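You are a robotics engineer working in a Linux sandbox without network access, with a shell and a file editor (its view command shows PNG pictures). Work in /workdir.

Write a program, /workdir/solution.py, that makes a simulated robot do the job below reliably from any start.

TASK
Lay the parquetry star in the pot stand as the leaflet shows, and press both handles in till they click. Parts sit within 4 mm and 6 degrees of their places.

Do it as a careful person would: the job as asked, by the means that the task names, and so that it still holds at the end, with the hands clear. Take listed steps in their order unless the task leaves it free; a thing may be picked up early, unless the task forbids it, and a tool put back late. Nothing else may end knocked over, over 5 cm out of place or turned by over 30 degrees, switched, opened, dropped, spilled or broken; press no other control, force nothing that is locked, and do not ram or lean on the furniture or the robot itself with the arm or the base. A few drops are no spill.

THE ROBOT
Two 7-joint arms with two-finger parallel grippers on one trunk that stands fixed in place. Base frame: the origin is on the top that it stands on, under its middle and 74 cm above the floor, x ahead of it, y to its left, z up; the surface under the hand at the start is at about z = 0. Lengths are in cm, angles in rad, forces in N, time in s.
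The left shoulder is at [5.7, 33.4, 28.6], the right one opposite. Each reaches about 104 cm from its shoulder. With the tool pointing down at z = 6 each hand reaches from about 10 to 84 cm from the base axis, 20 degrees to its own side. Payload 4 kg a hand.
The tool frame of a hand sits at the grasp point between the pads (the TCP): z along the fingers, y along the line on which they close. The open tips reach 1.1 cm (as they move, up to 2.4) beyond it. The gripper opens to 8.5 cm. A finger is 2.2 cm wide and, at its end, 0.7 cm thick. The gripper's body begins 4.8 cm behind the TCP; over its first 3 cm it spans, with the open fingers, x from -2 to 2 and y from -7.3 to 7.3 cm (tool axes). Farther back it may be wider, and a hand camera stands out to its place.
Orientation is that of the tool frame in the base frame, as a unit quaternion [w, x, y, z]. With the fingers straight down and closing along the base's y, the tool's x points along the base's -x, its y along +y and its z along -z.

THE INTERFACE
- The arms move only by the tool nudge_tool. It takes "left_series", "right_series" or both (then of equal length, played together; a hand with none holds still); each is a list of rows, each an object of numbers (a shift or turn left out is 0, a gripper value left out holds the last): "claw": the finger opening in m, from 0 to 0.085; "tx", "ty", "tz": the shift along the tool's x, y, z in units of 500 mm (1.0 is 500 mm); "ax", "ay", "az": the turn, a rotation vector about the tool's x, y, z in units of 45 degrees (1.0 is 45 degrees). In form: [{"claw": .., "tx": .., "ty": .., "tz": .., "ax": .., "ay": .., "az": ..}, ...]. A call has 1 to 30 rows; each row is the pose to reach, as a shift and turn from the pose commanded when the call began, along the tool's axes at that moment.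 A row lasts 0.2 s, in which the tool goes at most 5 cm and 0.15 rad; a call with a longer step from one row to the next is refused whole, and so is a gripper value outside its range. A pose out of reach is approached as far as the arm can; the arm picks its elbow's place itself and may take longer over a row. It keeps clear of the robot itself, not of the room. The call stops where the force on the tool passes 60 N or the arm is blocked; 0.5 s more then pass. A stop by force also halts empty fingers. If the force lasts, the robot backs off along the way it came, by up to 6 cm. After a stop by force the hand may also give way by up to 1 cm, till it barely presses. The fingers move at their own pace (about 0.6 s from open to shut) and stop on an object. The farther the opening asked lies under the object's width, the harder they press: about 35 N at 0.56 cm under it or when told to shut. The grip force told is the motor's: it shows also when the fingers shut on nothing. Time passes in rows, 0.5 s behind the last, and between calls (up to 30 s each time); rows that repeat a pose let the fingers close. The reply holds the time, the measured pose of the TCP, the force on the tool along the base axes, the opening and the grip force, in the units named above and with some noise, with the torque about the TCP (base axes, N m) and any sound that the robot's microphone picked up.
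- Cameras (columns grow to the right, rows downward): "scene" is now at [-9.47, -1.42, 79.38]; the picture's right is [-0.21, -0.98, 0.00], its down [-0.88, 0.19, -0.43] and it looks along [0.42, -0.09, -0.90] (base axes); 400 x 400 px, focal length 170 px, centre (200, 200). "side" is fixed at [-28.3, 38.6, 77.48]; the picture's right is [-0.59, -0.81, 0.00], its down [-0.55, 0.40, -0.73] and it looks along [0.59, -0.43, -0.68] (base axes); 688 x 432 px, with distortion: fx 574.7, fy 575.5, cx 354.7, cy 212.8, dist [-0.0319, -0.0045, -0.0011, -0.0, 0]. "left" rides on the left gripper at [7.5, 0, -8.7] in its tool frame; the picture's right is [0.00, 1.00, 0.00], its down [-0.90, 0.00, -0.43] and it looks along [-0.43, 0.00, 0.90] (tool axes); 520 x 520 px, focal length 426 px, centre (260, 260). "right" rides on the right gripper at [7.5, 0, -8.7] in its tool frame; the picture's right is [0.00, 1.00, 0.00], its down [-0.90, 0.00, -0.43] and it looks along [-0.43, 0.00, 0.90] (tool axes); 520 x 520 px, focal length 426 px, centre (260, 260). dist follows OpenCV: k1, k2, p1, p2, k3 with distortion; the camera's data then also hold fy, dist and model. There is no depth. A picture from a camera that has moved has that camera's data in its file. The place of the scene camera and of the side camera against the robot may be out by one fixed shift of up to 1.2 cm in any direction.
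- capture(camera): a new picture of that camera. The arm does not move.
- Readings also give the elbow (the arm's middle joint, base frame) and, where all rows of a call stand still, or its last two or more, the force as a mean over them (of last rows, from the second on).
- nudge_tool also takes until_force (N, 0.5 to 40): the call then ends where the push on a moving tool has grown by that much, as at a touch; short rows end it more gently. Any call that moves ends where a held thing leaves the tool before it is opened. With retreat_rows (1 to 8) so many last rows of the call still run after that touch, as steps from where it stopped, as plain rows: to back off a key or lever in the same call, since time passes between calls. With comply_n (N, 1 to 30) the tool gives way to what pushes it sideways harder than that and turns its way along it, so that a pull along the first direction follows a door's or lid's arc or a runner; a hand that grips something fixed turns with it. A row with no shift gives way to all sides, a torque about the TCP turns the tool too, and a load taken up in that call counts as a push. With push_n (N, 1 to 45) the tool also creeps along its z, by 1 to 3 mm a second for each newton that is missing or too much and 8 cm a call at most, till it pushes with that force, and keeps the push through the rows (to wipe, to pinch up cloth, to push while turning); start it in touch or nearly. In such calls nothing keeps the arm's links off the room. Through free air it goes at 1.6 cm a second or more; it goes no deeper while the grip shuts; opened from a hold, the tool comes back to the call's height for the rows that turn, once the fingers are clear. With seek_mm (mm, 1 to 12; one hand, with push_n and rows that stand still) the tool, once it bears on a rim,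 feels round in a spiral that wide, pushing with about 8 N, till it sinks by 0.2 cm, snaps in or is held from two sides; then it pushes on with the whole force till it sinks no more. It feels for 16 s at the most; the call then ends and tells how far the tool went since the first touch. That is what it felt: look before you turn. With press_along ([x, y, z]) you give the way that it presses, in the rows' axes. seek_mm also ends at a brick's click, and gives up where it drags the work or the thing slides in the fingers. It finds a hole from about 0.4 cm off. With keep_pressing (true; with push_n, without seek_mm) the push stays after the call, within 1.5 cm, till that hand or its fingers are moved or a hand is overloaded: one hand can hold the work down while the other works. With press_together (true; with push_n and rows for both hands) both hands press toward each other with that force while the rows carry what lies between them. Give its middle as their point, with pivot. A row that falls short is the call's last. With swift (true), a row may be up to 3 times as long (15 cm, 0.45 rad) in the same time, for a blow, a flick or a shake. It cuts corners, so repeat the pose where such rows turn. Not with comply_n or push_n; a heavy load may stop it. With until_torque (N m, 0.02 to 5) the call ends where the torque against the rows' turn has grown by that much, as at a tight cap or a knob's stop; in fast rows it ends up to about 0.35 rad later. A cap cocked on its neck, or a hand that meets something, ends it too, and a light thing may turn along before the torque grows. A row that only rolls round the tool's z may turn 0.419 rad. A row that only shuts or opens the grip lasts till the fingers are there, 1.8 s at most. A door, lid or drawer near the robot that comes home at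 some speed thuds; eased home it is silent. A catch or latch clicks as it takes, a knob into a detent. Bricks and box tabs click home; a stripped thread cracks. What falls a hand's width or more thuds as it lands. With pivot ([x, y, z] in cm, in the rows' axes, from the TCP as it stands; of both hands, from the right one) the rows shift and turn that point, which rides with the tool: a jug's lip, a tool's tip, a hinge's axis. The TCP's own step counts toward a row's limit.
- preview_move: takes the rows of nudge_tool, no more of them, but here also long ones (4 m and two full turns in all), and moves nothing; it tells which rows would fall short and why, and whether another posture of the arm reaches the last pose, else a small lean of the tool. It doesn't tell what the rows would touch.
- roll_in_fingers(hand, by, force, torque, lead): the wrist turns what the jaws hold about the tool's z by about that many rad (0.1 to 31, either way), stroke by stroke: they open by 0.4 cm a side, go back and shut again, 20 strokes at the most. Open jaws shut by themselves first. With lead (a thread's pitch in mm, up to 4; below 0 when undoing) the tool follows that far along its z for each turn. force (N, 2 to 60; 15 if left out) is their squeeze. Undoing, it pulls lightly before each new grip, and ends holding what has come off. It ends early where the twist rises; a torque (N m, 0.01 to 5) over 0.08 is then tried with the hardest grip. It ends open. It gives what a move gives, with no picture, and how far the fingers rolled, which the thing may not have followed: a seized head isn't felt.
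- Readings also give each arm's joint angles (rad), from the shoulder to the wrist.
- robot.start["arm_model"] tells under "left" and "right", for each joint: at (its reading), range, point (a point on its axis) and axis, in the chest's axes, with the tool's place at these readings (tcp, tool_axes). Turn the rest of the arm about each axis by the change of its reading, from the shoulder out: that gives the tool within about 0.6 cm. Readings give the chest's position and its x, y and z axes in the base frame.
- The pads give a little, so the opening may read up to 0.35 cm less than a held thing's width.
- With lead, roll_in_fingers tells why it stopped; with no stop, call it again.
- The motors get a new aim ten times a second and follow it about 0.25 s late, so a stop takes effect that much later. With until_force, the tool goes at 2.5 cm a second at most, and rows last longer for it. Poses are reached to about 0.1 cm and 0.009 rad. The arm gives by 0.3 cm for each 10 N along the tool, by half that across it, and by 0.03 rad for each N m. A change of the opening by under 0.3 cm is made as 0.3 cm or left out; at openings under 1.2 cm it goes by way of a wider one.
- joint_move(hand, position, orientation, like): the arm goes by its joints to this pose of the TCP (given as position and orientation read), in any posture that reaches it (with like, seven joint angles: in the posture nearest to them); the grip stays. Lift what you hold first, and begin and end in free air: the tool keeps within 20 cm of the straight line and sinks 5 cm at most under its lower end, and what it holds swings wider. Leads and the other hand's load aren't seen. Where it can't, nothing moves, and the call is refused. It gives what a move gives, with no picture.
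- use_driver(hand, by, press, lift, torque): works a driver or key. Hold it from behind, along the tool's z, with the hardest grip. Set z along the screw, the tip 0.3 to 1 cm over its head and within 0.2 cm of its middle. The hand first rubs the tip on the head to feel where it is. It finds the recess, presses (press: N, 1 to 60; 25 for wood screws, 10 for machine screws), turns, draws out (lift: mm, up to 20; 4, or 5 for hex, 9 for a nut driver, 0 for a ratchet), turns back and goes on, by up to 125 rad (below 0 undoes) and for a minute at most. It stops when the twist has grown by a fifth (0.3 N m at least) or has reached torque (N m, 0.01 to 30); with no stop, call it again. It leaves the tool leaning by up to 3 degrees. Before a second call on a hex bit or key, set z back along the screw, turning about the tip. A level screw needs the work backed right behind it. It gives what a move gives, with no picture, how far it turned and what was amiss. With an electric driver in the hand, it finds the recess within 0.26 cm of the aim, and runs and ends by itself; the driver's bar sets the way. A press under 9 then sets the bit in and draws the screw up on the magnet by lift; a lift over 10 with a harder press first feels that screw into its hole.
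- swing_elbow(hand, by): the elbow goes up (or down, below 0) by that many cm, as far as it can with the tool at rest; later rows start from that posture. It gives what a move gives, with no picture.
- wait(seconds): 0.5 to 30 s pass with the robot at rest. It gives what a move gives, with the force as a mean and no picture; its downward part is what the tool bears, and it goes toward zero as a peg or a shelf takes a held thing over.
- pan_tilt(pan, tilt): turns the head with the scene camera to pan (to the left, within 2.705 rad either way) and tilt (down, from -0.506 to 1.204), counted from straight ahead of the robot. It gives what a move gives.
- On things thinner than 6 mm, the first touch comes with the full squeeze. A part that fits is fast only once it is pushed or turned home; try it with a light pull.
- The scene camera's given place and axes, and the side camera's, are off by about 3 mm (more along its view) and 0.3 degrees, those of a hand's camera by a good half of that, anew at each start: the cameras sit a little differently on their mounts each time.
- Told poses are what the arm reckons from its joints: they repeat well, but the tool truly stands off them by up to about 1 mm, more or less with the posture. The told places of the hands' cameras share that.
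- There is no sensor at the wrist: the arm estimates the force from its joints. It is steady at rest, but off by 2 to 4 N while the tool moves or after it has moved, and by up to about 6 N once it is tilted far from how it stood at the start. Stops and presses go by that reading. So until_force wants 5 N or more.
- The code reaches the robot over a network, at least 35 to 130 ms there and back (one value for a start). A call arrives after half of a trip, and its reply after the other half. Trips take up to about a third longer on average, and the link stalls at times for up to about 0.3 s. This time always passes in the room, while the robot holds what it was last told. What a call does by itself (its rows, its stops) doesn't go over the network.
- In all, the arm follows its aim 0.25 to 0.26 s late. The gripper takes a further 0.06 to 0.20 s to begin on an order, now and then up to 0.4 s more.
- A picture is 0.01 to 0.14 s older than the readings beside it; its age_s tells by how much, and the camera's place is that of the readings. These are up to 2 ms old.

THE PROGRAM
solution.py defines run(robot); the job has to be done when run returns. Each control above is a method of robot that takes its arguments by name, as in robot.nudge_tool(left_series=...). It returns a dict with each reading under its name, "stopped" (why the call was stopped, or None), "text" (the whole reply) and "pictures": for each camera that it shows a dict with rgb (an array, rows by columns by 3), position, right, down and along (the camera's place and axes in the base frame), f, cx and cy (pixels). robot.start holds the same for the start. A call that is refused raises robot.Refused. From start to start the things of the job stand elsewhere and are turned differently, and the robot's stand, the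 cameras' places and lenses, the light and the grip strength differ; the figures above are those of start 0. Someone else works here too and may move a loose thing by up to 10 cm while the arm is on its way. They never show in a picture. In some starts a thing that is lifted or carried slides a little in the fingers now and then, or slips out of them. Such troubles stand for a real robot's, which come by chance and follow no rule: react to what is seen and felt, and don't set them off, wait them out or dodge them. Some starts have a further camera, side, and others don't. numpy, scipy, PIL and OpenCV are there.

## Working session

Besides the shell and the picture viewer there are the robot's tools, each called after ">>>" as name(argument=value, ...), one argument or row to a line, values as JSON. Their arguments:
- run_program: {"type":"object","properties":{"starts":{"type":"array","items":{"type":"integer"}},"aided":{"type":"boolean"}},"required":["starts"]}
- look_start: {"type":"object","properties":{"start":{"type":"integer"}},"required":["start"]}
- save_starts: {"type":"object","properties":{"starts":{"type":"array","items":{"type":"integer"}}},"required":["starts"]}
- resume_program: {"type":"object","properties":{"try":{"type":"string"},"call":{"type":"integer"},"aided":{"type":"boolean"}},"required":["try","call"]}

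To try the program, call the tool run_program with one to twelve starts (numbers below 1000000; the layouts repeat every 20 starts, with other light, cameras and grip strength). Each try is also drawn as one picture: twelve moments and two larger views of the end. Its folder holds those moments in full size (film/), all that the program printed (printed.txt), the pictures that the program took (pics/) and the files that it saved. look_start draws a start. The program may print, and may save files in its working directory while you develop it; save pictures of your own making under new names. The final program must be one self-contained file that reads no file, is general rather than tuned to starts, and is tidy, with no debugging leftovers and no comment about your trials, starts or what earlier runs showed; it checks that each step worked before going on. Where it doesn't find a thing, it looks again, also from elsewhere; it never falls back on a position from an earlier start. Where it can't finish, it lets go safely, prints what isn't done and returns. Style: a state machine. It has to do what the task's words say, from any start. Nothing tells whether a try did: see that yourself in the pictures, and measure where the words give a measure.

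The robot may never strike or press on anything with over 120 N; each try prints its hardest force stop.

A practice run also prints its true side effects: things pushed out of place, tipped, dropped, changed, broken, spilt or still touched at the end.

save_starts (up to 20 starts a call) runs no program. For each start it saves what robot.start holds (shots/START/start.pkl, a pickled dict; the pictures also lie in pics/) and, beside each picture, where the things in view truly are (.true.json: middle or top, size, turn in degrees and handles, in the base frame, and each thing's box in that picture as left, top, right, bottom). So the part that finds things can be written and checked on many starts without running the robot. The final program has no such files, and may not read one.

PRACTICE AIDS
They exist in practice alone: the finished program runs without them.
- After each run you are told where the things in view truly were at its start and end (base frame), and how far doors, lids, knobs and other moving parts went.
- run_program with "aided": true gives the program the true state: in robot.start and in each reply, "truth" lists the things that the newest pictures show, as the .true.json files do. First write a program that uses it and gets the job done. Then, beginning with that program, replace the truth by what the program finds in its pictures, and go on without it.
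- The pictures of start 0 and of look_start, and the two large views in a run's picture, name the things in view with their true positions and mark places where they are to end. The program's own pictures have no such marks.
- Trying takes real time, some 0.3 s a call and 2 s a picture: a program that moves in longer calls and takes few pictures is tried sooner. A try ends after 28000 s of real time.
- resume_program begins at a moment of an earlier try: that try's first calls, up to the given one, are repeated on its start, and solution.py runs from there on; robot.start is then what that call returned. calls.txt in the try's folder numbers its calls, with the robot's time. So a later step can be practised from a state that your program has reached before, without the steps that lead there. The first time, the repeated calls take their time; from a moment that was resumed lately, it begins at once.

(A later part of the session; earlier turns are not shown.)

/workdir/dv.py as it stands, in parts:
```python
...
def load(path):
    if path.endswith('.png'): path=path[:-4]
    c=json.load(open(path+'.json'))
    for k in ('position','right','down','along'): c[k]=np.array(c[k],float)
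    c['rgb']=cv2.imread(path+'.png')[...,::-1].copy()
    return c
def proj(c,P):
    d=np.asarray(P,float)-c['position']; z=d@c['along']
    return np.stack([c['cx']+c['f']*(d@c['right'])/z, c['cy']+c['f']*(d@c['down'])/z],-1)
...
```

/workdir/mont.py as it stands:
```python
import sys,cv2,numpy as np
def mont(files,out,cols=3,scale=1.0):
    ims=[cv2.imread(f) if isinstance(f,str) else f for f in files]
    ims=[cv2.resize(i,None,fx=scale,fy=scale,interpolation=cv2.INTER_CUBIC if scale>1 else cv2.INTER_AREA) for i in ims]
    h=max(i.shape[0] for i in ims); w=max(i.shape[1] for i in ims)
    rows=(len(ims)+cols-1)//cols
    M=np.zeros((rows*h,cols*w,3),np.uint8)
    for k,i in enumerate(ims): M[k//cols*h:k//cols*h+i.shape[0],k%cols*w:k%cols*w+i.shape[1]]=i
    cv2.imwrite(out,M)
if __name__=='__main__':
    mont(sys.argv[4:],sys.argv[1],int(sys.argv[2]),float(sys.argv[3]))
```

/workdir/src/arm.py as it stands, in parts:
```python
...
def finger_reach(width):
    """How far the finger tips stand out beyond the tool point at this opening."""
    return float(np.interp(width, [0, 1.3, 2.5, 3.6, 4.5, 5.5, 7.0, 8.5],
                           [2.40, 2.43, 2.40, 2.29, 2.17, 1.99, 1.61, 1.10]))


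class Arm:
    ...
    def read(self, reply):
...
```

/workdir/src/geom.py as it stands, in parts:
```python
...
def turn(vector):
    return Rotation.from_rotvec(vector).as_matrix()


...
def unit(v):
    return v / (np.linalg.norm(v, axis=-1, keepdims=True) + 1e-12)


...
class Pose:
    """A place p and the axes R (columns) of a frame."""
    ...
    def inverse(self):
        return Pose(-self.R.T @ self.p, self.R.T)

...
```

>>> resume_program(
  try="runs/006_start16",
  call=78,
  aided=true,
)

```text
start 16: the program ran to its end; ended at 123 s after 38 calls; force stops 0; side effects: none; picture: runs/009_start16/film.png
truly, at the start (base frame, cm): cream diamond middle [32.0, 24.3, 1.6], turned 24.0 degrees; black diamond middle [23.2, 16.5, 1.6], turned -14.0 degrees; cream diamond middle [23.2, -23.7, 1.6], turned -14.0 degrees; black diamond middle [32.0, -17.1, 1.6], turned 24.0 degrees; cream diamond middle [40.8, 16.5, 1.6], turned -8.0 degrees; black diamond middle [44.6, -25.5, 1.6], turned 157.0 degrees; red diamond middle [32.0, 17.1, 1.6], turned 24.0 degrees; red diamond middle [20.2, 24.8, 1.6], turned -64.0 degrees; red diamond middle [32.6, 38.5, 0.7], turned -17.0 degrees; red diamond middle [17.9, -3.6, 1.4], turned -101.0 degrees; red diamond middle [40.8, -16.5, 1.6], turned -8.0 degrees; red diamond middle [32.0, -24.3, 1.6], turned 24.0 degrees; bar handle middle [40.9, 32.5, 1.5], turned -68.0 degrees; bar handle middle [37.9, -44.1, 0.6], turned -95.0 degrees; pot stand middle [32.0, 0.0, 1.8], turned -90.0 degrees; parquetry project board middle [32.0, 0.0, 1.2], turned -90.0 degrees
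truly, at the end (base frame, cm): cream diamond middle [32.0, 24.3, 1.6], turned 24.0 degrees; black diamond middle [23.2, 16.5, 1.6], turned -14.0 degrees; cream diamond middle [23.2, -23.7, 1.6], turned -14.0 degrees; black diamond middle [32.7, 1.0, 2.6], turned 30.0 degrees; cream diamond middle [40.8, 16.5, 1.6], turned -8.0 degrees; black diamond middle [44.6, -25.5, 1.6], turned 157.0 degrees; red diamond middle [32.0, 17.1, 1.6], turned 24.0 degrees; red diamond middle [20.2, 24.8, 1.6], turned -64.0 degrees; red diamond middle [32.6, 38.5, 0.7], turned -17.0 degrees; red diamond middle [17.9, -3.6, 1.3], turned -101.0 degrees; red diamond middle [40.8, -16.5, 1.6], turned -8.0 degrees; red diamond middle [32.0, -24.3, 1.6], turned 24.0 degrees; bar handle middle [40.9, 32.5, 1.5], turned -68.0 degrees; bar handle middle [29.5, -10.4, 3.8], turned -88.0 degrees; pot stand middle [29.3, -0.6, 1.8], turned -88.0 degrees; parquetry project board middle [32.0, 0.0, 1.2], turned -90.0 degrees
True [ 0.822  0.33   0.127  2.08  -0.066  0.735  0.916]
False [31.95 -9.78  8.62]
[31.97 -9.77  8.61] [31.95 -9.78  8.47] [-0.2 -0.3  7.2] 0.0 ([32.0, -9.8, 3.9], -90.0, 1) {'stopped': None}
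[31.99 -9.81  8.6 ] [31.95 -9.78  8.32] [-0.4 -0.1  9.4] 0.0 ([32.1, -9.8, 3.9], -90.0, 1) {'stopped': None}
[32.   -9.74  8.6 ] [31.95 -9.78  8.17] [-1.2 -0.8 12.2] 0.0 ([32.1, -9.8, 3.9], -90.0, 1) {'stopped': None}
[31.98 -9.72  8.6 ] [31.95 -9.78  8.02] [-0.8 -1.  16.3] 0.0 ([32.1, -9.8, 3.9], -90.0, 1) {'stopped': None}
[32.05 -9.69  8.57] [31.95 -9.78  7.87] [-2.2 -1.1 18.8] 0.0 ([32.1, -9.8, 3.9], -90.0, 2) {'stopped': None}
[31.94 -9.8   8.48] [31.95 -9.78  7.72] [-3.3 -1.4 22.4] 0.0 ([32.0, -9.8, 3.8], -90.0, 0) {'stopped': None, 'heard': 'snap'}
[31.95 -9.79  8.48] [31.95 -9.78  7.57] [-3.3 -3.3 24.9] 0.0 ([32.0, -9.8, 3.8], -90.0, 0) {'stopped': None}
[31.95 -9.8   8.48] [31.95 -9.78  7.42] [-4.3 -2.4 29.5] 0.0 ([32.0, -9.8, 3.8], -90.0, 0) {'stopped': None}
[31.95 -9.79  8.48] [31.95 -9.78  7.27] [-4.7 -4.5 32.3] 0.0 ([32.0, -9.8, 3.8], -90.0, 0) {'stopped': None}
[31.96 -9.79  8.47] [31.95 -9.78  7.12] [-5.6 -3.5 36.9] 0.0 ([32.0, -9.8, 3.8], -90.0, 0) {'stopped': None}
[31.96 -9.79  8.47] [31.95 -9.78  6.97] [-6.1 -3.8 39.3] 0.0 ([32.0, -9.8, 3.8], -90.0, 0) {'stopped': None}
[31.97 -9.79  8.47] [31.95 -9.78  6.82] [-7.  -4.4 44.2] 0.0 ([32.0, -9.8, 3.8], -90.0, 0) {'stopped': None}
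[23.1  -1.96  4.51] [3.7 0.3 3.1]
[([29.3, -0.6, 1.8], -88.0, 0)] [([32.0, 0.0, 1.2], -90.0, 0)]
```

```bash
cd /workdir && cat >> dv.py <<'EOF'
import glob
def truth(s):
    T={}
    for f in glob.glob(f'/workdir/shots/{s%20}/pics/*.true.json'):
        for t in json.load(open(f))['things']: T[(t['name'],tuple(t['centre']))]=t
    return list(T.values())
EOF
python3 - <<'EOF'
from dv import *
import collections
S=collections.defaultdict(list)
def fing(uv): return uv[1]>315 and (uv[0]<125 or uv[0]>395)
def samp(c,P,r=2):
    uv=proj(c,P)
    if min(uv)<6 or max(uv)>513 or fing(uv): return None
    u,v=uv.astype(int); return np.log(c['rgb'][v-r:v+r+1,u-r:u+r+1].reshape(-1,3).mean(0)+4)
for f in sorted(glob.glob('runs/007_*/pics/*t.png'))+sorted(glob.glob('shots/*/pics/*t.png')):
    if 'runs' in f and '/000_' in f: continue
    s=int(f.split('/')[1].split('start')[-1]); c=load(f); T=truth(s)
    st=np.array([t['centre'] for t in T if t['name']=='pot stand'][0])
    B=[samp(c,[st[0]+a,st[1]+b,0.9]) for a in range(-12,13,2) for b in range(-34,35,2) if np.hypot(a,b)>13]
    B=[b for b in B if b is not None]
    if len(B)<20: continue
    ref=np.median(B,0); S['ref'].append(ref)
    def add(n,P,r=2):
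        x=samp(c,P,r)
        if x is not None: S[n].append(x-ref)
    for b in B[::9]:
        if abs((b-ref)[0]-(b-ref)[2])<0.25: S['board'].append(b-ref)
    for t in T:
        if 'diamond' in t['name']: add(t['name'],np.array(t['centre'])+[0,0,0.6])
        if 'handle' in t['name'] and abs(t['tilt']-90)<5:
            y=np.radians(t['yaw'])
            for k in (-2,0,2): add('brass',np.array(t['centre'])+1.65*np.array([np.cos(y),np.sin(y),0])+k*np.array([-np.sin(y),np.cos(y),0]),2)
    for a in (-4,0,4): add('floor',st+[a,0,0.1])
    for a in range(0,360,60): add('rim',[st[0]+7.9*np.cos(np.radians(a+30)),st[1]+7.9*np.sin(np.radians(a+30)),2.6],1)
    for b in range(-40,41,10): add('table',[st[0]+15,st[1]+b,0]); add('table',[st[0]-16,st[1]+b,0])
    for b in (-31.2,31.2): add('holder',[st[0],st[1]+b,2.3])
for k,v in S.items():
    v=np.array(v); X=np.stack([v[:,1],v[:,0]-v[:,1],v[:,1]-v[:,2]],1)
    print('%-14s %4d'%(k,len(v)),' | '.join(n+' '+' '.join('%5.2f'%x for x in np.percentile(X[:,i],[1,10,50,90,99])) for i,n in enumerate(('G','R-G','G-B'))))
EOF
```

```text
ref              67 G  4.10  4.42  4.60  4.76  4.85 | R-G -0.08 -0.05  0.01  0.05  0.07 | G-B  0.04  0.06  0.13  0.18  0.20
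board           642 G -1.13 -0.26  0.01  0.13  0.36 | R-G -0.10 -0.05 -0.02  0.00  0.10 | G-B -0.05 -0.03 -0.01  0.01  0.11
cream diamond    67 G  0.18  0.39  0.53  0.59  0.69 | R-G  0.09  0.10  0.12  0.15  0.16 | G-B  0.14  0.16  0.19  0.22  0.24
red diamond     132 G -1.33 -1.07 -0.69 -0.25 -0.10 | R-G  0.54  0.63  0.92  1.12  1.23 | G-B -0.00  0.05  0.18  0.32  0.38
brass            88 G -0.81 -0.64 -0.18  0.34  0.59 | R-G  0.07  0.16  0.25  0.32  0.36 | G-B  0.14  0.39  0.80  1.18  1.26
table           371 G -1.02 -0.30 -0.03  0.18  0.41 | R-G  0.19  0.24  0.27  0.31  0.48 | G-B  0.28  0.35  0.41  0.47  0.56
holder           39 G -0.65 -0.11  0.04  0.13  0.15 | R-G  0.24  0.26  0.29  0.31  0.34 | G-B  0.30  0.32  0.37  0.41  0.93
black diamond    64 G -1.59 -1.42 -0.89 -0.30 -0.05 | R-G -0.00  0.03  0.06  0.09  0.11 | G-B -0.09 -0.06 -0.02  0.04  0.07
floor            72 G  0.10  0.27  0.39  0.58  0.65 | R-G  0.16  0.20  0.23  0.26  0.28 | G-B  0.33  0.34  0.38  0.42  0.46
rim             143 G -0.75 -0.46 -0.27  0.10  0.31 | R-G  0.20  0.24  0.39  0.48  0.53 | G-B  0.03  0.07  0.22  0.39  0.47
```

```bash
cd /workdir && python3 - <<'EOF'
from dv import *; from mont import mont
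import pickle
exec(open('src/geom.py').read())
for s in (0,3,7,12):
    d=pickle.load(open(f'shots/{s}/start.pkl','rb'))
    for h in ('left','right'):
        w,x,y,z=d[h+'_orientation']; T=Pose(d[h+'_position'],Rotation.from_quat([x,y,z,w]).as_matrix()); c=d['pictures'][h]
        M=T.inverse()@Pose(c['position'],np.stack([c['right'],c['down'],c['along']],1)); print(M.p.round(2),M.R[:,2].round(3),end=' ; ')
    print()
g=lambda im,k=0.55:(255*(im/255.)**k).astype(np.uint8)
a=g(cv2.imread('runs/007_start114/pics/'+sorted(x.split('/')[-1] for x in glob.glob('runs/007_start114/pics/*right.png'))[-1]))[310:520,0:140]
b=g(cv2.imread('runs/005_start16/pics/062_right.png'))[20:90,90:450]
c=g(cv2.imread('runs/005_start16/pics/038_right.png'))[205:415,160:370]
A=cv2.resize(a,None,fx=3.5,fy=3.5,interpolation=cv2.INTER_CUBIC); C=cv2.resize(c,None,fx=3.5,fy=3.5,interpolation=cv2.INTER_CUBIC)
top=np.hstack([A,C]); B=cv2.resize(b,(top.shape[1],int(70*top.shape[1]/360)),interpolation=cv2.INTER_CUBIC)
cv2.imwrite('v/a.png',np.vstack([top,B]))
EOF
```

```text
[ 7.54 -0.02 -8.78] [-0.429 -0.001  0.903] ; [ 7.53  0.03 -8.75] [-0.43  -0.002  0.903] ; 
[ 7.52 -0.07 -8.77] [-0.429 -0.     0.903] ; [ 7.54 -0.02 -8.76] [-0.429 -0.     0.903] ; 
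[ 7.57  0.01 -8.8 ] [-0.432 -0.001  0.902] ; [ 7.56  0.04 -8.75] [-0.434 -0.     0.901] ; 
[ 7.44 -0.01 -8.8 ] [-0.433  0.001  0.902] ; [ 7.48 -0.01 -8.76] [-0.431  0.     0.902] ; 
```

View /workdir/v/a.png

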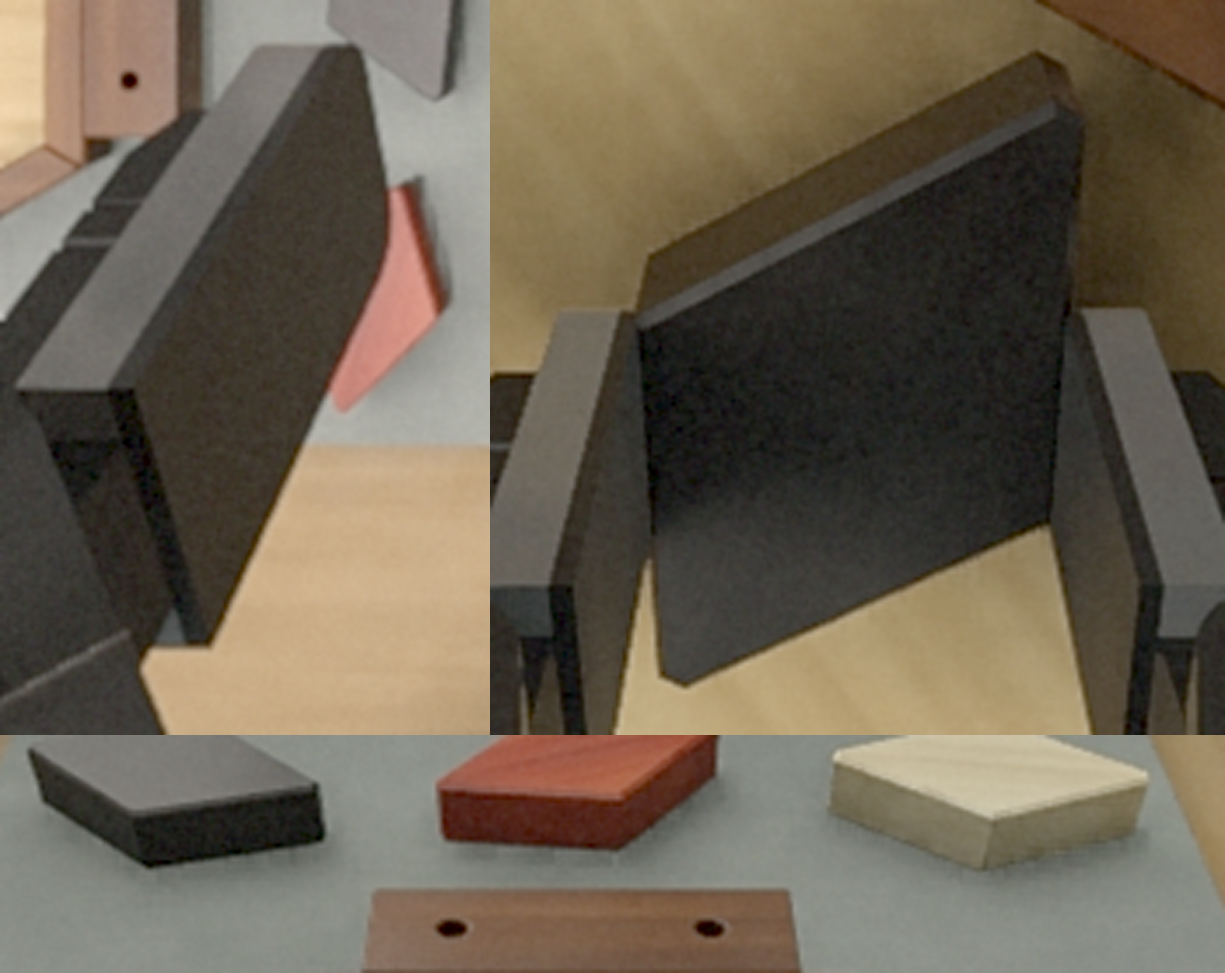

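```bash
cd /workdir && cat > src/vision.py <<'EOF'


# ---------------------------------------------------------------- pictures and edge fitting

def box_corners(x, y, z):
    return np.array([(a, b, c) for a in x for b in y for c in z], float)


def finger_solids(width):
    """Convex pieces, in the tool frame, that cover the fingers at this opening."""
    tip, half = finger_reach(width), width / 2
    solids = []
    for s in (-1, 1):
        pad = box_corners((-1.1, 1.1), (s * half, s * (half + 0.7)), (tip - 3.8, tip))
        back = box_corners((-0.9, 0.9), (s * half, s * (half + 1.35)), (tip - 4.0, tip - 0.6))
        joint = box_corners((-1.8, 1.8), (s * (half - 0.2), s * (half + 3.0)), (tip - 5.7, tip - 3.9))
        knuckle = box_corners((-2.0, 2.0), (s * 0.5, s * 7.0), (-7.5,))
        solids += [pad, back, joint, np.vstack([joint[::2], knuckle])]
    return solids


class View:
    """A hand camera's picture, with the camera's corrected place and the fingers masked out."""

    def __init__(self, picture, tool, width, mount, tint):
        axes = np.stack([picture["right"], picture["down"], picture["along"]], axis=1)
        self.camera = tool @ mount @ tool.inverse() @ Pose(picture["position"], axes)
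        self.tool, self.width, self.tint = tool, width, tint
        self.f = float(picture["f"])
        self.centre = np.array([picture["cx"], picture["cy"]], float) - 0.5
        self.rgb = cv2.GaussianBlur(np.asarray(picture["rgb"], np.float32), (0, 0), 0.6)
        self.whole = np.ones(self.rgb.shape[:2], np.uint8)
        self.free = self.without([tool(solid) for solid in finger_solids(width)], self.whole)

    def project(self, points):
        local = (np.asarray(points, float) - self.camera.p) @ self.camera.R
        return self.centre + self.f * local[..., :2] / np.maximum(local[..., 2:], 0.5)

    def without(self, solids, mask=None, margin=3):
        """The mask of usable pixels, less those that the convex solids cover."""
        mask = (self.free if mask is None else mask).copy()
        for solid in solids:
            hull = cv2.convexHull(np.clip(self.project(solid), -3000, 3000).round().astype(np.int32))
            cv2.fillConvexPoly(mask, hull, 0)
            cv2.polylines(mask, [hull], True, 0, 2 * margin)
        return mask

    def sample(self, image, uv, mode=cv2.INTER_LINEAR):
        grid = np.asarray(uv, np.float32).reshape(-1, uv.shape[-2], 2)
        values = cv2.remap(image, grid[..., 0], grid[..., 1], mode)
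        return values.reshape(uv.shape[:-1] + image.shape[2:])

    def sees(self, uv, mask=None):
        return self.sample(self.free if mask is None else mask, uv, cv2.INTER_NEAREST) > 0

    def tones(self, rgb):
        """Brightness, red over green and green over blue, as logarithms against the grey board."""
        log = np.log(rgb + 4) - self.tint
        return np.stack([log[..., 1], log[..., 0] - log[..., 1], log[..., 1] - log[..., 2]], axis=-1)


class Edges:
    """The steps that a picture shows near a model's edges, which are cut into short pieces."""

    POINTS, PEAKS = 10, 5

    def __init__(self, view, pose, segments, reach, mask=None, image=None, piece=22.0):
        """With an `image`, only steps count at which it falls from a segment's left to its right."""
        self.view = view
        ends = pose(segments)
        pixels = view.project(ends)
        counts = np.clip(np.round(np.linalg.norm(pixels[:, 1] - pixels[:, 0], axis=1) / piece), 1, 20).astype(int)
        self.source = np.repeat(np.arange(len(ends)), counts)
        rank = np.concatenate([np.arange(n) for n in counts])
        t = (rank[:, None] + (np.arange(self.POINTS) + 0.5) / self.POINTS) / counts[self.source, None]
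        a, b = ends[self.source, :1], ends[self.source, 1:]
        points = a + t[..., None] * (b - a)
        uv = view.project(points)
        along = unit(uv[:, -1] - uv[:, 0])
        normal = np.stack([-along[:, 1], along[:, 0]], axis=1)
        offsets = np.arange(-np.ceil(reach) - 2, np.ceil(reach) + 3)
        grid = uv[:, :, None] + offsets[:, None] * normal[:, None, None]
        seen = view.sees(grid, mask)
        values = view.sample(view.rgb if image is None else image[..., None], grid)
        both = seen[:, :, 2:] & seen[:, :, :-2]
        number = both.sum(axis=1)
        share = both[..., None] / np.maximum(number, 1)[:, None, :, None]
        slope = ((values[:, :, 2:] - values[:, :, :-2]) / 2 * share).sum(axis=1)
        if image is None:
            size = np.linalg.norm(slope, axis=-1) / np.sqrt(3)
            contrast = size / ((values[:, :, 1:-1] * share).sum(axis=1).mean(axis=-1) + 20)
        else:
            size = contrast = np.maximum(0, -slope[..., 0])
        good = number >= 0.6 * self.POINTS
        left, mid, right = size[:, :-2], size[:, 1:-1], size[:, 2:]
        peak = (mid > left) & (mid >= right) & good[:, :-2] & good[:, 1:-1] & good[:, 2:]
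        place = offsets[2:-2] + 0.5 * (left - right) / np.minimum(left - 2 * mid + right, -1e-9)
        weight = peak * contrast[:, 1:-1] ** 2 / (contrast[:, 1:-1] ** 2 + 0.025 ** 2)
        weight *= 0.7 + 0.3 * size[:, 1:-1] / ((size * good).max(axis=1, keepdims=True) + 1e-9)
        best = np.argsort(-weight, axis=1)[:, :self.PEAKS]
        keep = good[:, good.shape[1] // 2]
        self.place = np.take_along_axis(np.where(peak, place, 0), best, axis=1)[keep]
        self.weight = np.take_along_axis(weight, best, axis=1)[keep]
        self.point, self.normal, self.source = points.mean(axis=1)[keep], normal[keep], self.source[keep]
        self.shown = float(keep.mean())

    def gains(self, origin, axes):
        """Pixels that each piece moves across itself for a shift along, and a turn about, the axes."""
        motions = [np.broadcast_to(a, self.point.shape) for a in axes.T]
        motions += [np.cross(a, self.point - origin) for a in axes.T]
        here = self.view.project(self.point)
        return np.stack([np.sum((self.view.project(self.point + 1e-3 * m) - here) * self.normal, axis=1) / 1e-3
                         for m in motions], axis=1)


class Fit:
    """A fitted pose, the share of its visible edges that were found, and its spread in six ways."""

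    def __init__(self, pose, match=0.0, shown=0.0, spread=np.full(6, np.inf)):
        self.pose, self.match, self.shown, self.spread = pose, match, shown, spread


def fit_pose(guess, find_edges, sigma, axes=np.eye(3), reaches=(12, 5, 3)):
    """Moves a model until its edges lie on those in the pictures.

    find_edges(pose, reach) gives a list of Edges; sigma tells how far the guess may be out, as
    shifts along and turns about the axes (0 holds it); reaches are the search widths in pixels.
    """
    sigma = np.asarray(sigma, float)
    random = np.random.default_rng(0)
    state, pose = np.zeros(6), guess
    for reach in reaches:
        found = find_edges(pose, reach)
        if sum(len(e.point) for e in found) < 4:
            return Fit(guess)
        gain = np.vstack([e.gains(pose.p, axes) for e in found]) * sigma
        place, weight = np.vstack([e.place for e in found]), np.vstack([e.weight for e in found])
        tries = random.normal(size=(48, 6)) * np.minimum(1, 0.45 * reach / (np.abs(gain).max(axis=0) + 1e-9))
        tries[0] = 0
        for blur in np.geomspace(max(0.8, reach / 5), max(0.8, reach / 12), 8):
            miss = place - (tries @ gain.T)[..., None]
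            likely = weight * np.exp(-0.5 * (miss / blur) ** 2)
            share = likely / (likely.sum(axis=2, keepdims=True) + 0.12) / blur ** 2
            curvature = np.einsum("sn,ni,nj->sij", share.sum(axis=2), gain, gain) + np.eye(6)
            pull = (share * miss).sum(axis=2) @ gain - (state + tries)
            tries += np.linalg.solve(curvature, pull[..., None])[..., 0]
        miss = place - (tries @ gain.T)[..., None]
        likely = (weight * np.exp(-0.5 * (miss / blur) ** 2)).max(axis=2)
        best = np.argmax(np.log(likely + 0.12).sum(axis=1) - 0.5 * np.sum((state + tries) ** 2, axis=1))
        state += tries[best]
        step = tries[best] * sigma
        pose = Pose(pose.p + axes @ step[:3], turn(axes @ step[3:]) @ pose.R)
    match = (weight * (np.abs(miss[best]) < 1.6)).max(axis=1).mean()
    spread = np.sqrt(np.diag(np.linalg.inv(curvature[best]))) * sigma
    return Fit(pose, float(match), float(np.mean([e.shown for e in found])), spread)


def ring(points, z=None):
    """The sides of a closed outline as segments."""
    points = np.asarray(points, float)
    if z is not None:
        points = np.column_stack([points, np.full(len(points), z)])
    return np.stack([points, np.roll(points, -1, axis=0)], axis=1)


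def trimmed(segments, cut):
    way = unit(segments[:, 1] - segments[:, 0])
    return np.stack([segments[:, 0] + cut * way, segments[:, 1] - cut * way], axis=1)
EOF
cat > lib.py <<'EOF'
import json,glob,pickle,os
for _f in ('geom','arm','vision','parts'):
    if os.path.exists(f'/workdir/src/{_f}.py'): exec(open(f'/workdir/src/{_f}.py').read())
from dv import load,truth
from mont import mont
NOM=Pose([7.53,0,-8.77],np.array([[0,1,0],[-.9026,0,-.4305],[-.4305,0,.9026]]).T)
def mkview(path,width=8.52,mount=Pose([0,0,0]),tint=np.array([4.6,4.6,4.47]),tool=None):
    c=load(path); cam=Pose(c['position'],np.stack([c['right'],c['down'],c['along']],1))
    v=View(c,tool or cam@NOM.inverse(),width,mount,tint); v.raw=c['rgb']; return v
def startview(s,h):
    d=pickle.load(open(f'/workdir/shots/{s}/start.pkl','rb')); w,x,y,z=d[h+'_orientation']
    T=Pose(d[h+'_position'],Rotation.from_quat([x,y,z,w]).as_matrix())
    v=View(d['pictures'][h],T,d[h+'_width'],Pose([0,0,0]),np.array([4.6,4.6,4.47])); v.raw=d['pictures'][h]['rgb']; return v
def draw(v,items,scale=2,gamma=0.6,crop=None,mask=None):
    im=(255*(v.raw/255.)**gamma).astype(np.uint8)[...,::-1].copy()
    if mask is not None: im[mask==0,0]=150
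    im=cv2.resize(im,None,fx=scale,fy=scale,interpolation=cv2.INTER_CUBIC)
    for segs,col in items:
        for a,b in ((v.project(segs)+.5)*scale-.5):
            cv2.line(im,tuple((np.clip(a,-9e3,9e3)*16).astype(int).tolist()),tuple((np.clip(b,-9e3,9e3)*16).astype(int).tolist()),col,1,cv2.LINE_AA,4)
    if crop is not None:
        P,r=crop; u=(v.project(P)*scale).astype(int); im=np.pad(im,((r*4,r*4),(r*4,r*4),(0,0))); u=np.clip(u+r*4,r,im.shape[0]-r)
        im=im[u[1]-r:u[1]+r,u[0]-r:u[0]+r]
    return im
EOF
cat > t1.py <<'EOF'
from lib import *
def fe(width,P):
    tip=finger_reach(width)+P['dz']; h=width/2+P['dy']; X=P['X']; L=P['L']; T=P['T']; out=[]
    for s in (-1,1):
        out+=[[(X,s*(h+T),tip-L+.2),(X,s*(h+T),tip-.4)],[(-X,s*h,tip-L+.2),(-X,s*h,tip-.5)],[(X-.4,s*h,tip),(-X+.4,s*h,tip)],
              [(X,s*(h+P['r']),tip-L+.2),(X,s*(h+P['r']),tip-.4)],[(X,s*(h+.15),tip-L),(X,s*(h+T-.05),tip-L)],[(X-P['c'],s*(h+.12),tip),(X-P['c'],s*(h+T-.05),tip)]]
    return np.array(out)
P=dict(dz=0,dy=0,X=1.1,L=3.75,T=0.7,r=0.1,c=0.12)
ims=[]
for s in (0,3,9):
    v=startview(s,'left' if s else 'right'); ims.append(draw(v,[(v.tool(fe(8.52,P)),(0,255,0))],3)[930:1560,0:420])
ims.append(draw(v,[],1,mask=v.free))
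mont(ims,'v/a.png',4)
EOF
python3 t1.py
```

```text
(no output)
```

View /workdir/v/a.png

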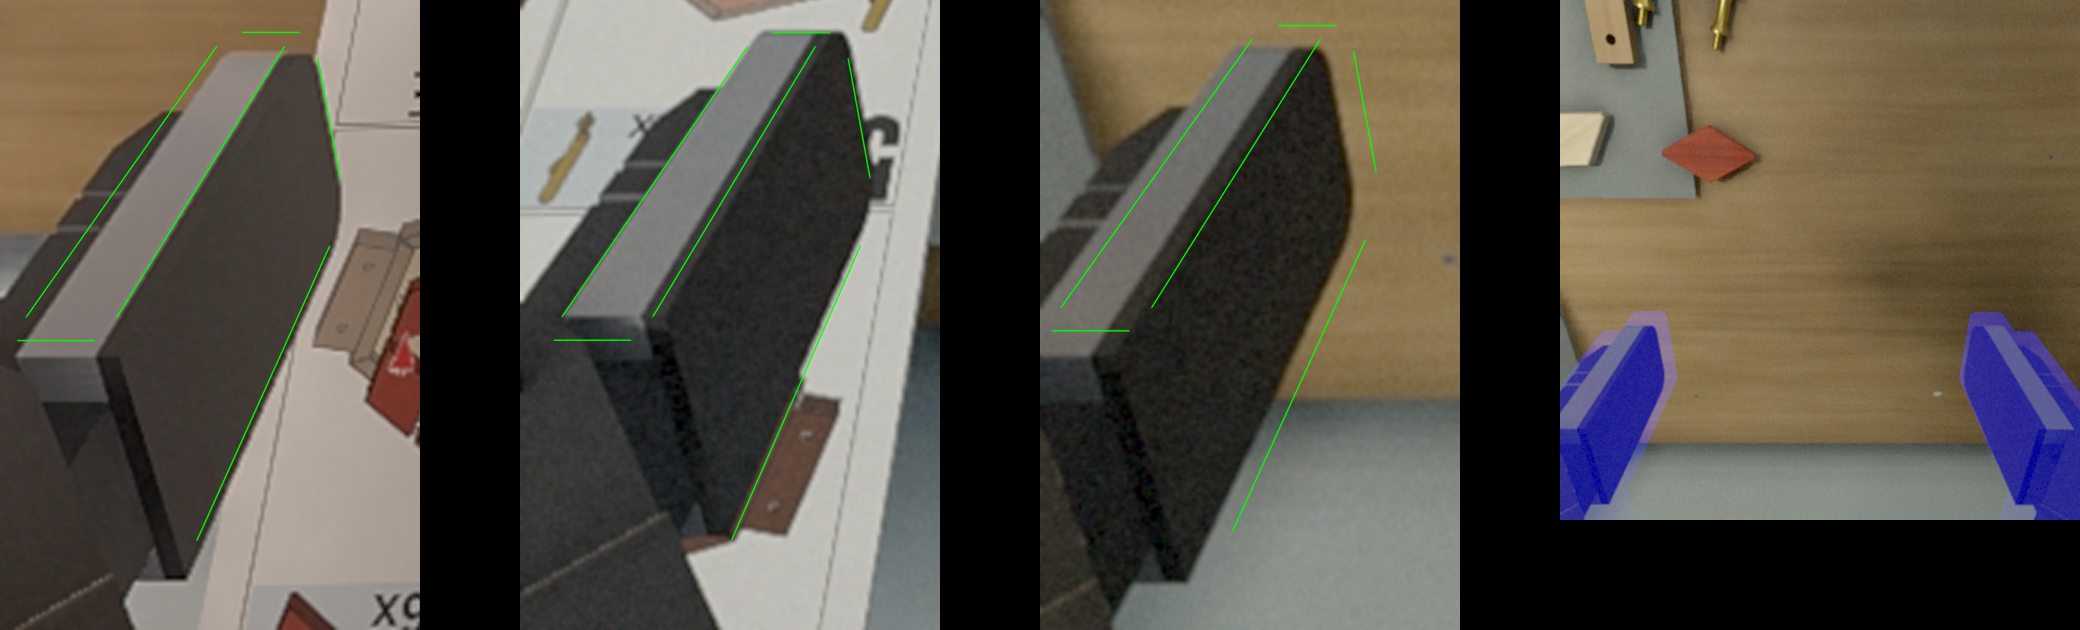

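```bash
cd /workdir && ls && cat src/geom.py src/arm.py
```

```text
all.txt
base.py
dv.py
lib.py
mont.py
pics
runs
shots
solution.py
src
start0
t1.py
v
import cv2
import numpy as np
from scipy import ndimage
from scipy.spatial.transform import Rotation

# ---------------------------------------------------------------- geometry (cm, rad)

UP = np.array([0.0, 0.0, 1.0])
TOOL_DOWN = np.diag([-1.0, 1.0, -1.0])
rad = np.radians


def turn(vector):
    return Rotation.from_rotvec(vector).as_matrix()


def rot_x(angle):
    return turn([angle, 0, 0])


def rot_y(angle):
    return turn([0, angle, 0])


def rot_z(angle):
    return turn([0, 0, angle])


def rotvec(matrix):
    return Rotation.from_matrix(matrix).as_rotvec()


def wrap(angle, period=2 * np.pi):
    return (angle + period / 2) % period - period / 2


def unit(v):
    return v / (np.linalg.norm(v, axis=-1, keepdims=True) + 1e-12)


def heading(angle):
    return np.array([np.cos(angle), np.sin(angle), 0.0])


def swing(a, b):
    """Rotation vector of the shortest turn that takes the direction a to b."""
    axis = np.cross(a, b)
    return unit(axis) * np.arctan2(np.linalg.norm(axis), a @ b)


def flat_distance(a, b):
    return float(np.hypot(a[0] - b[0], a[1] - b[1]))


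class Pose:
    """A place p and the axes R (columns) of a frame."""

    def __init__(self, p, R=np.eye(3)):
        self.p = np.array(p, float)
        self.R = np.array(R, float)

    def __matmul__(self, other):
        return Pose(self.p + self.R @ other.p, self.R @ other.R)

    def __call__(self, points):
        return np.asarray(points, float) @ self.R.T + self.p

    def inverse(self):
        return Pose(-self.R.T @ self.p, self.R.T)

    def moved(self, shift):
        return Pose(self.p + shift, self.R)

    def backed(self, distance):
        return self.moved(-distance * self.R[:, 2])

    @property
    def yaw(self):
        return float(np.arctan2(self.R[1, 0], self.R[0, 0]))

    @property
    def tilt(self):
        return float(np.arccos(np.clip(self.R[2, 2], -1, 1)))


def hand_down(p, yaw, pitch=0.0):
    """Tool pose with the camera on the side `yaw`; a positive pitch lowers the camera's side."""
    return Pose(p, rot_z(yaw + np.pi) @ TOOL_DOWN @ rot_y(-pitch))


# ---------------------------------------------------------------- arms

JOINT_LIMITS = np.array([3.05, 2.19, 3.05, 2.53, 3.05, 2.04, 3.05])
OPEN = 8.5


def finger_reach(width):
    """How far the finger tips stand out beyond the tool point at this opening."""
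    return float(np.interp(width, [0, 1.3, 2.5, 3.6, 4.5, 5.5, 7.0, 8.5],
                           [2.40, 2.43, 2.40, 2.29, 2.17, 1.99, 1.61, 1.10]))


class Arm:
    """One arm: its readings, a simple model of its joints, and its moves."""

    def __init__(self, robot, side):
        self.robot, self.side = robot, side
        model = robot.start["arm_model"][side]
        points = np.array(model["point"]) + robot.start["chest position"]
        self.shoulder = np.array([points[0, 0], points[0, 1], points[1, 2]])
        self.upper = np.linalg.norm(points[3] - points[1])
        self.fore = np.linalg.norm(points[5] - points[3])
        self.hand = np.linalg.norm(np.array(model["tcp"]) - model["point"][5])
        self.sign = -np.sign(model["axis"][0][2])
        self.mount = Pose([0, 0, 0])
        self.heard = ""
        self.read(robot.start)
        self.aim = self.pose

    def read(self, reply):
        w, x, y, z = reply[self.side + "_orientation"]
        self.pose = Pose(reply[self.side + "_position"], Rotation.from_quat([x, y, z, w]).as_matrix())
        self.width = reply[self.side + "_width"]
        self.force = np.array(reply[self.side + "_force"])
        self.joints = np.array(reply[self.side + "_joint angles"])
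        self.stopped = reply["stopped"]
        self.heard += " ".join(str(v) for k, v in reply.items() if "sound" in k or "heard" in k)

    def bearing(self, p):
        return float(np.arctan2(p[1] - self.shoulder[1], p[0] - self.shoulder[0]))

    def posture(self, pose):
        """Joint angles that reach the pose with the elbow up, or None where it is too far."""
        wrist = pose.backed(self.hand).p
        v = wrist - self.shoulder
        d, a, b = np.linalg.norm(v), self.upper, self.fore
        if not abs(a - b) < d < a + b - 0.1:
            return None
        elbow = np.arccos((d * d - a * a - b * b) / (2 * a * b))
        lift = np.arccos(v[2] / d) - np.arccos((a * a + d * d - b * b) / (2 * a * d))
        bearing = self.bearing(wrist)
        M = (rot_z(bearing) @ rot_y(lift + elbow)).T @ pose.R @ rot_z(np.pi)
        side = 1.0 if M[0, 2] > -0.5 * abs(M[1, 2]) else -1.0
        roll = np.arctan2(side * M[1, 2], side * M[0, 2])
        bend = side * np.arccos(np.clip(M[2, 2], -1, 1))
        twist = np.arctan2(side * M[2, 1], -side * M[2, 0])
        s = self.sign
        return np.array([-s * bearing, lift, 0.0, elbow, s * roll, bend, s * twist])

    def strain(self, pose):
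        """0 for an easy pose, growing as the joints near their ends; infinite out of reach."""
        q = self.posture(pose)
        if q is None:
            return np.inf
        room = JOINT_LIMITS - np.abs(q)
        if np.any(room < [0.3, 0.1, 0, 0.05, 0.2, 0.08, 0.15]) or abs(q[0]) > 2.0:
            return np.inf
        near = np.maximum(0, 1 - room / [1, 1, 1, 0.2, 1.5, 0.4, 2.0])
        return float(np.sum(near ** 2) + max(0, 1 - q[3] / 0.6) + max(0, 1 - abs(q[5]) / 0.3))

    def spin(self, pose):
        """The tool's lean off straight down, and its turn counted from the middle of the wrist's range."""
        lean = swing(-UP, pose.R[:, 2])
        q = self.joints if pose is self.aim else self.posture(pose)
        wound = 0.0 if q is None else -self.sign * (q[4] + q[6])
        return lean, wound + wrap(Pose(pose.p, turn(-lean) @ pose.R).yaw - self.bearing(pose.p) - wound)

    def between(self, a, b):
        """Way points from pose a to pose b that keep off the own shoulder and the wrist's ends."""
        (lean_a, spin_a), (lean_b, spin_b) = self.spin(a), self.spin(b)
        inner = min(28.0, flat_distance(a.p, self.shoulder), flat_distance(b.p, self.shoulder))
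        n = 1 + int(max(np.linalg.norm(b.p - a.p) / 6, abs(spin_b - spin_a) / 0.4,
                        np.linalg.norm(lean_b - lean_a) / 0.3))
        way = []
        for t in np.arange(1, n) / n:
            p = a.p + t * (b.p - a.p)
            p += heading(self.bearing(p)) * max(0.0, inner - flat_distance(p, self.shoulder))
            level = hand_down(p, self.bearing(p) + spin_a + t * (spin_b - spin_a))
            way.append(Pose(p, turn(lean_a + t * (lean_b - lean_a)) @ level.R))
        return way + [b]

    def row(self, pose, claw=None):
        local = self.aim.inverse() @ pose
        values = np.concatenate([local.p / 50, rotvec(local.R) / (np.pi / 4)])
        row = dict(zip(("tx", "ty", "tz", "ax", "ay", "az"), map(float, values)))
        if claw is not None:
            row["claw"] = float(np.clip(claw / 100, 0, 0.085))
        return row

    def steps(self, way, step, angle):
        """The way cut into steps of at most that length and turn."""
        out, last = [], self.aim
        for pose in way:
            shift, spin = pose.p - last.p, rotvec(pose.R @ last.R.T)
            n = 1 + int(max(np.linalg.norm(shift) / step, np.linalg.norm(spin) / angle))
            out += [Pose(last.p + shift * k / n, turn(spin * k / n) @ last.R) for k in range(1, n + 1)]
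            last = pose
        return out

    def can_follow(self, way):
        picks = np.unique(np.linspace(0, len(way) - 1, min(30, len(way))).round().astype(int))
        try:
            reply = self.robot.preview_move(**{self.side + "_series": [self.row(way[k]) for k in picks]})
        except self.robot.Refused:
            return False
        return "short" not in reply["text"]

    def settle(self, reply, goal):
        """Takes in the reply to a move, and tells whether the goal was reached."""
        self.read(reply)
        arrived = (not self.stopped and np.linalg.norm(self.pose.p - goal.p) < 0.35
                   and np.linalg.norm(rotvec(self.pose.R @ goal.R.T)) < 0.03)
        self.aim = goal if arrived else self.pose
        return arrived

    def follow(self, way, step=4.0, claw=None, hold=0, **options):
        """Moves through the way points, and tells whether the last was reached."""
        poses = self.steps(way, step, 0.13)
        poses += poses[-1:] * hold
        while poses:
            turned = [np.linalg.norm(rotvec(self.aim.R.T @ pose.R)) > 2.6 for pose in poses[:30]]
            count = turned.index(True) if True in turned else 30
            part, poses = poses[:count], poses[count:]
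            rows = [self.row(pose, claw) for pose in part]
            if not self.settle(self.robot.nudge_tool(**{self.side + "_series": rows}, **options), part[-1]):
                return False
        return True

    def move(self, pose, **options):
        return self.follow([pose], **options)

    def grip(self, width):
        self.move(self.aim, claw=width)

    def swing_to(self, pose):
        """Goes to the pose by the joints, into the posture with the elbow up."""
        x, y, z, w = map(float, Rotation.from_matrix(pose.R).as_quat())
        like = self.posture(pose)
        try:
            reply = self.robot.joint_move(hand=self.side, position=pose.p.tolist(), orientation=[w, x, y, z],
                                          **({} if like is None else {"like": like.tolist()}))
        except self.robot.Refused:
            return False
        return self.settle(reply, pose)
```

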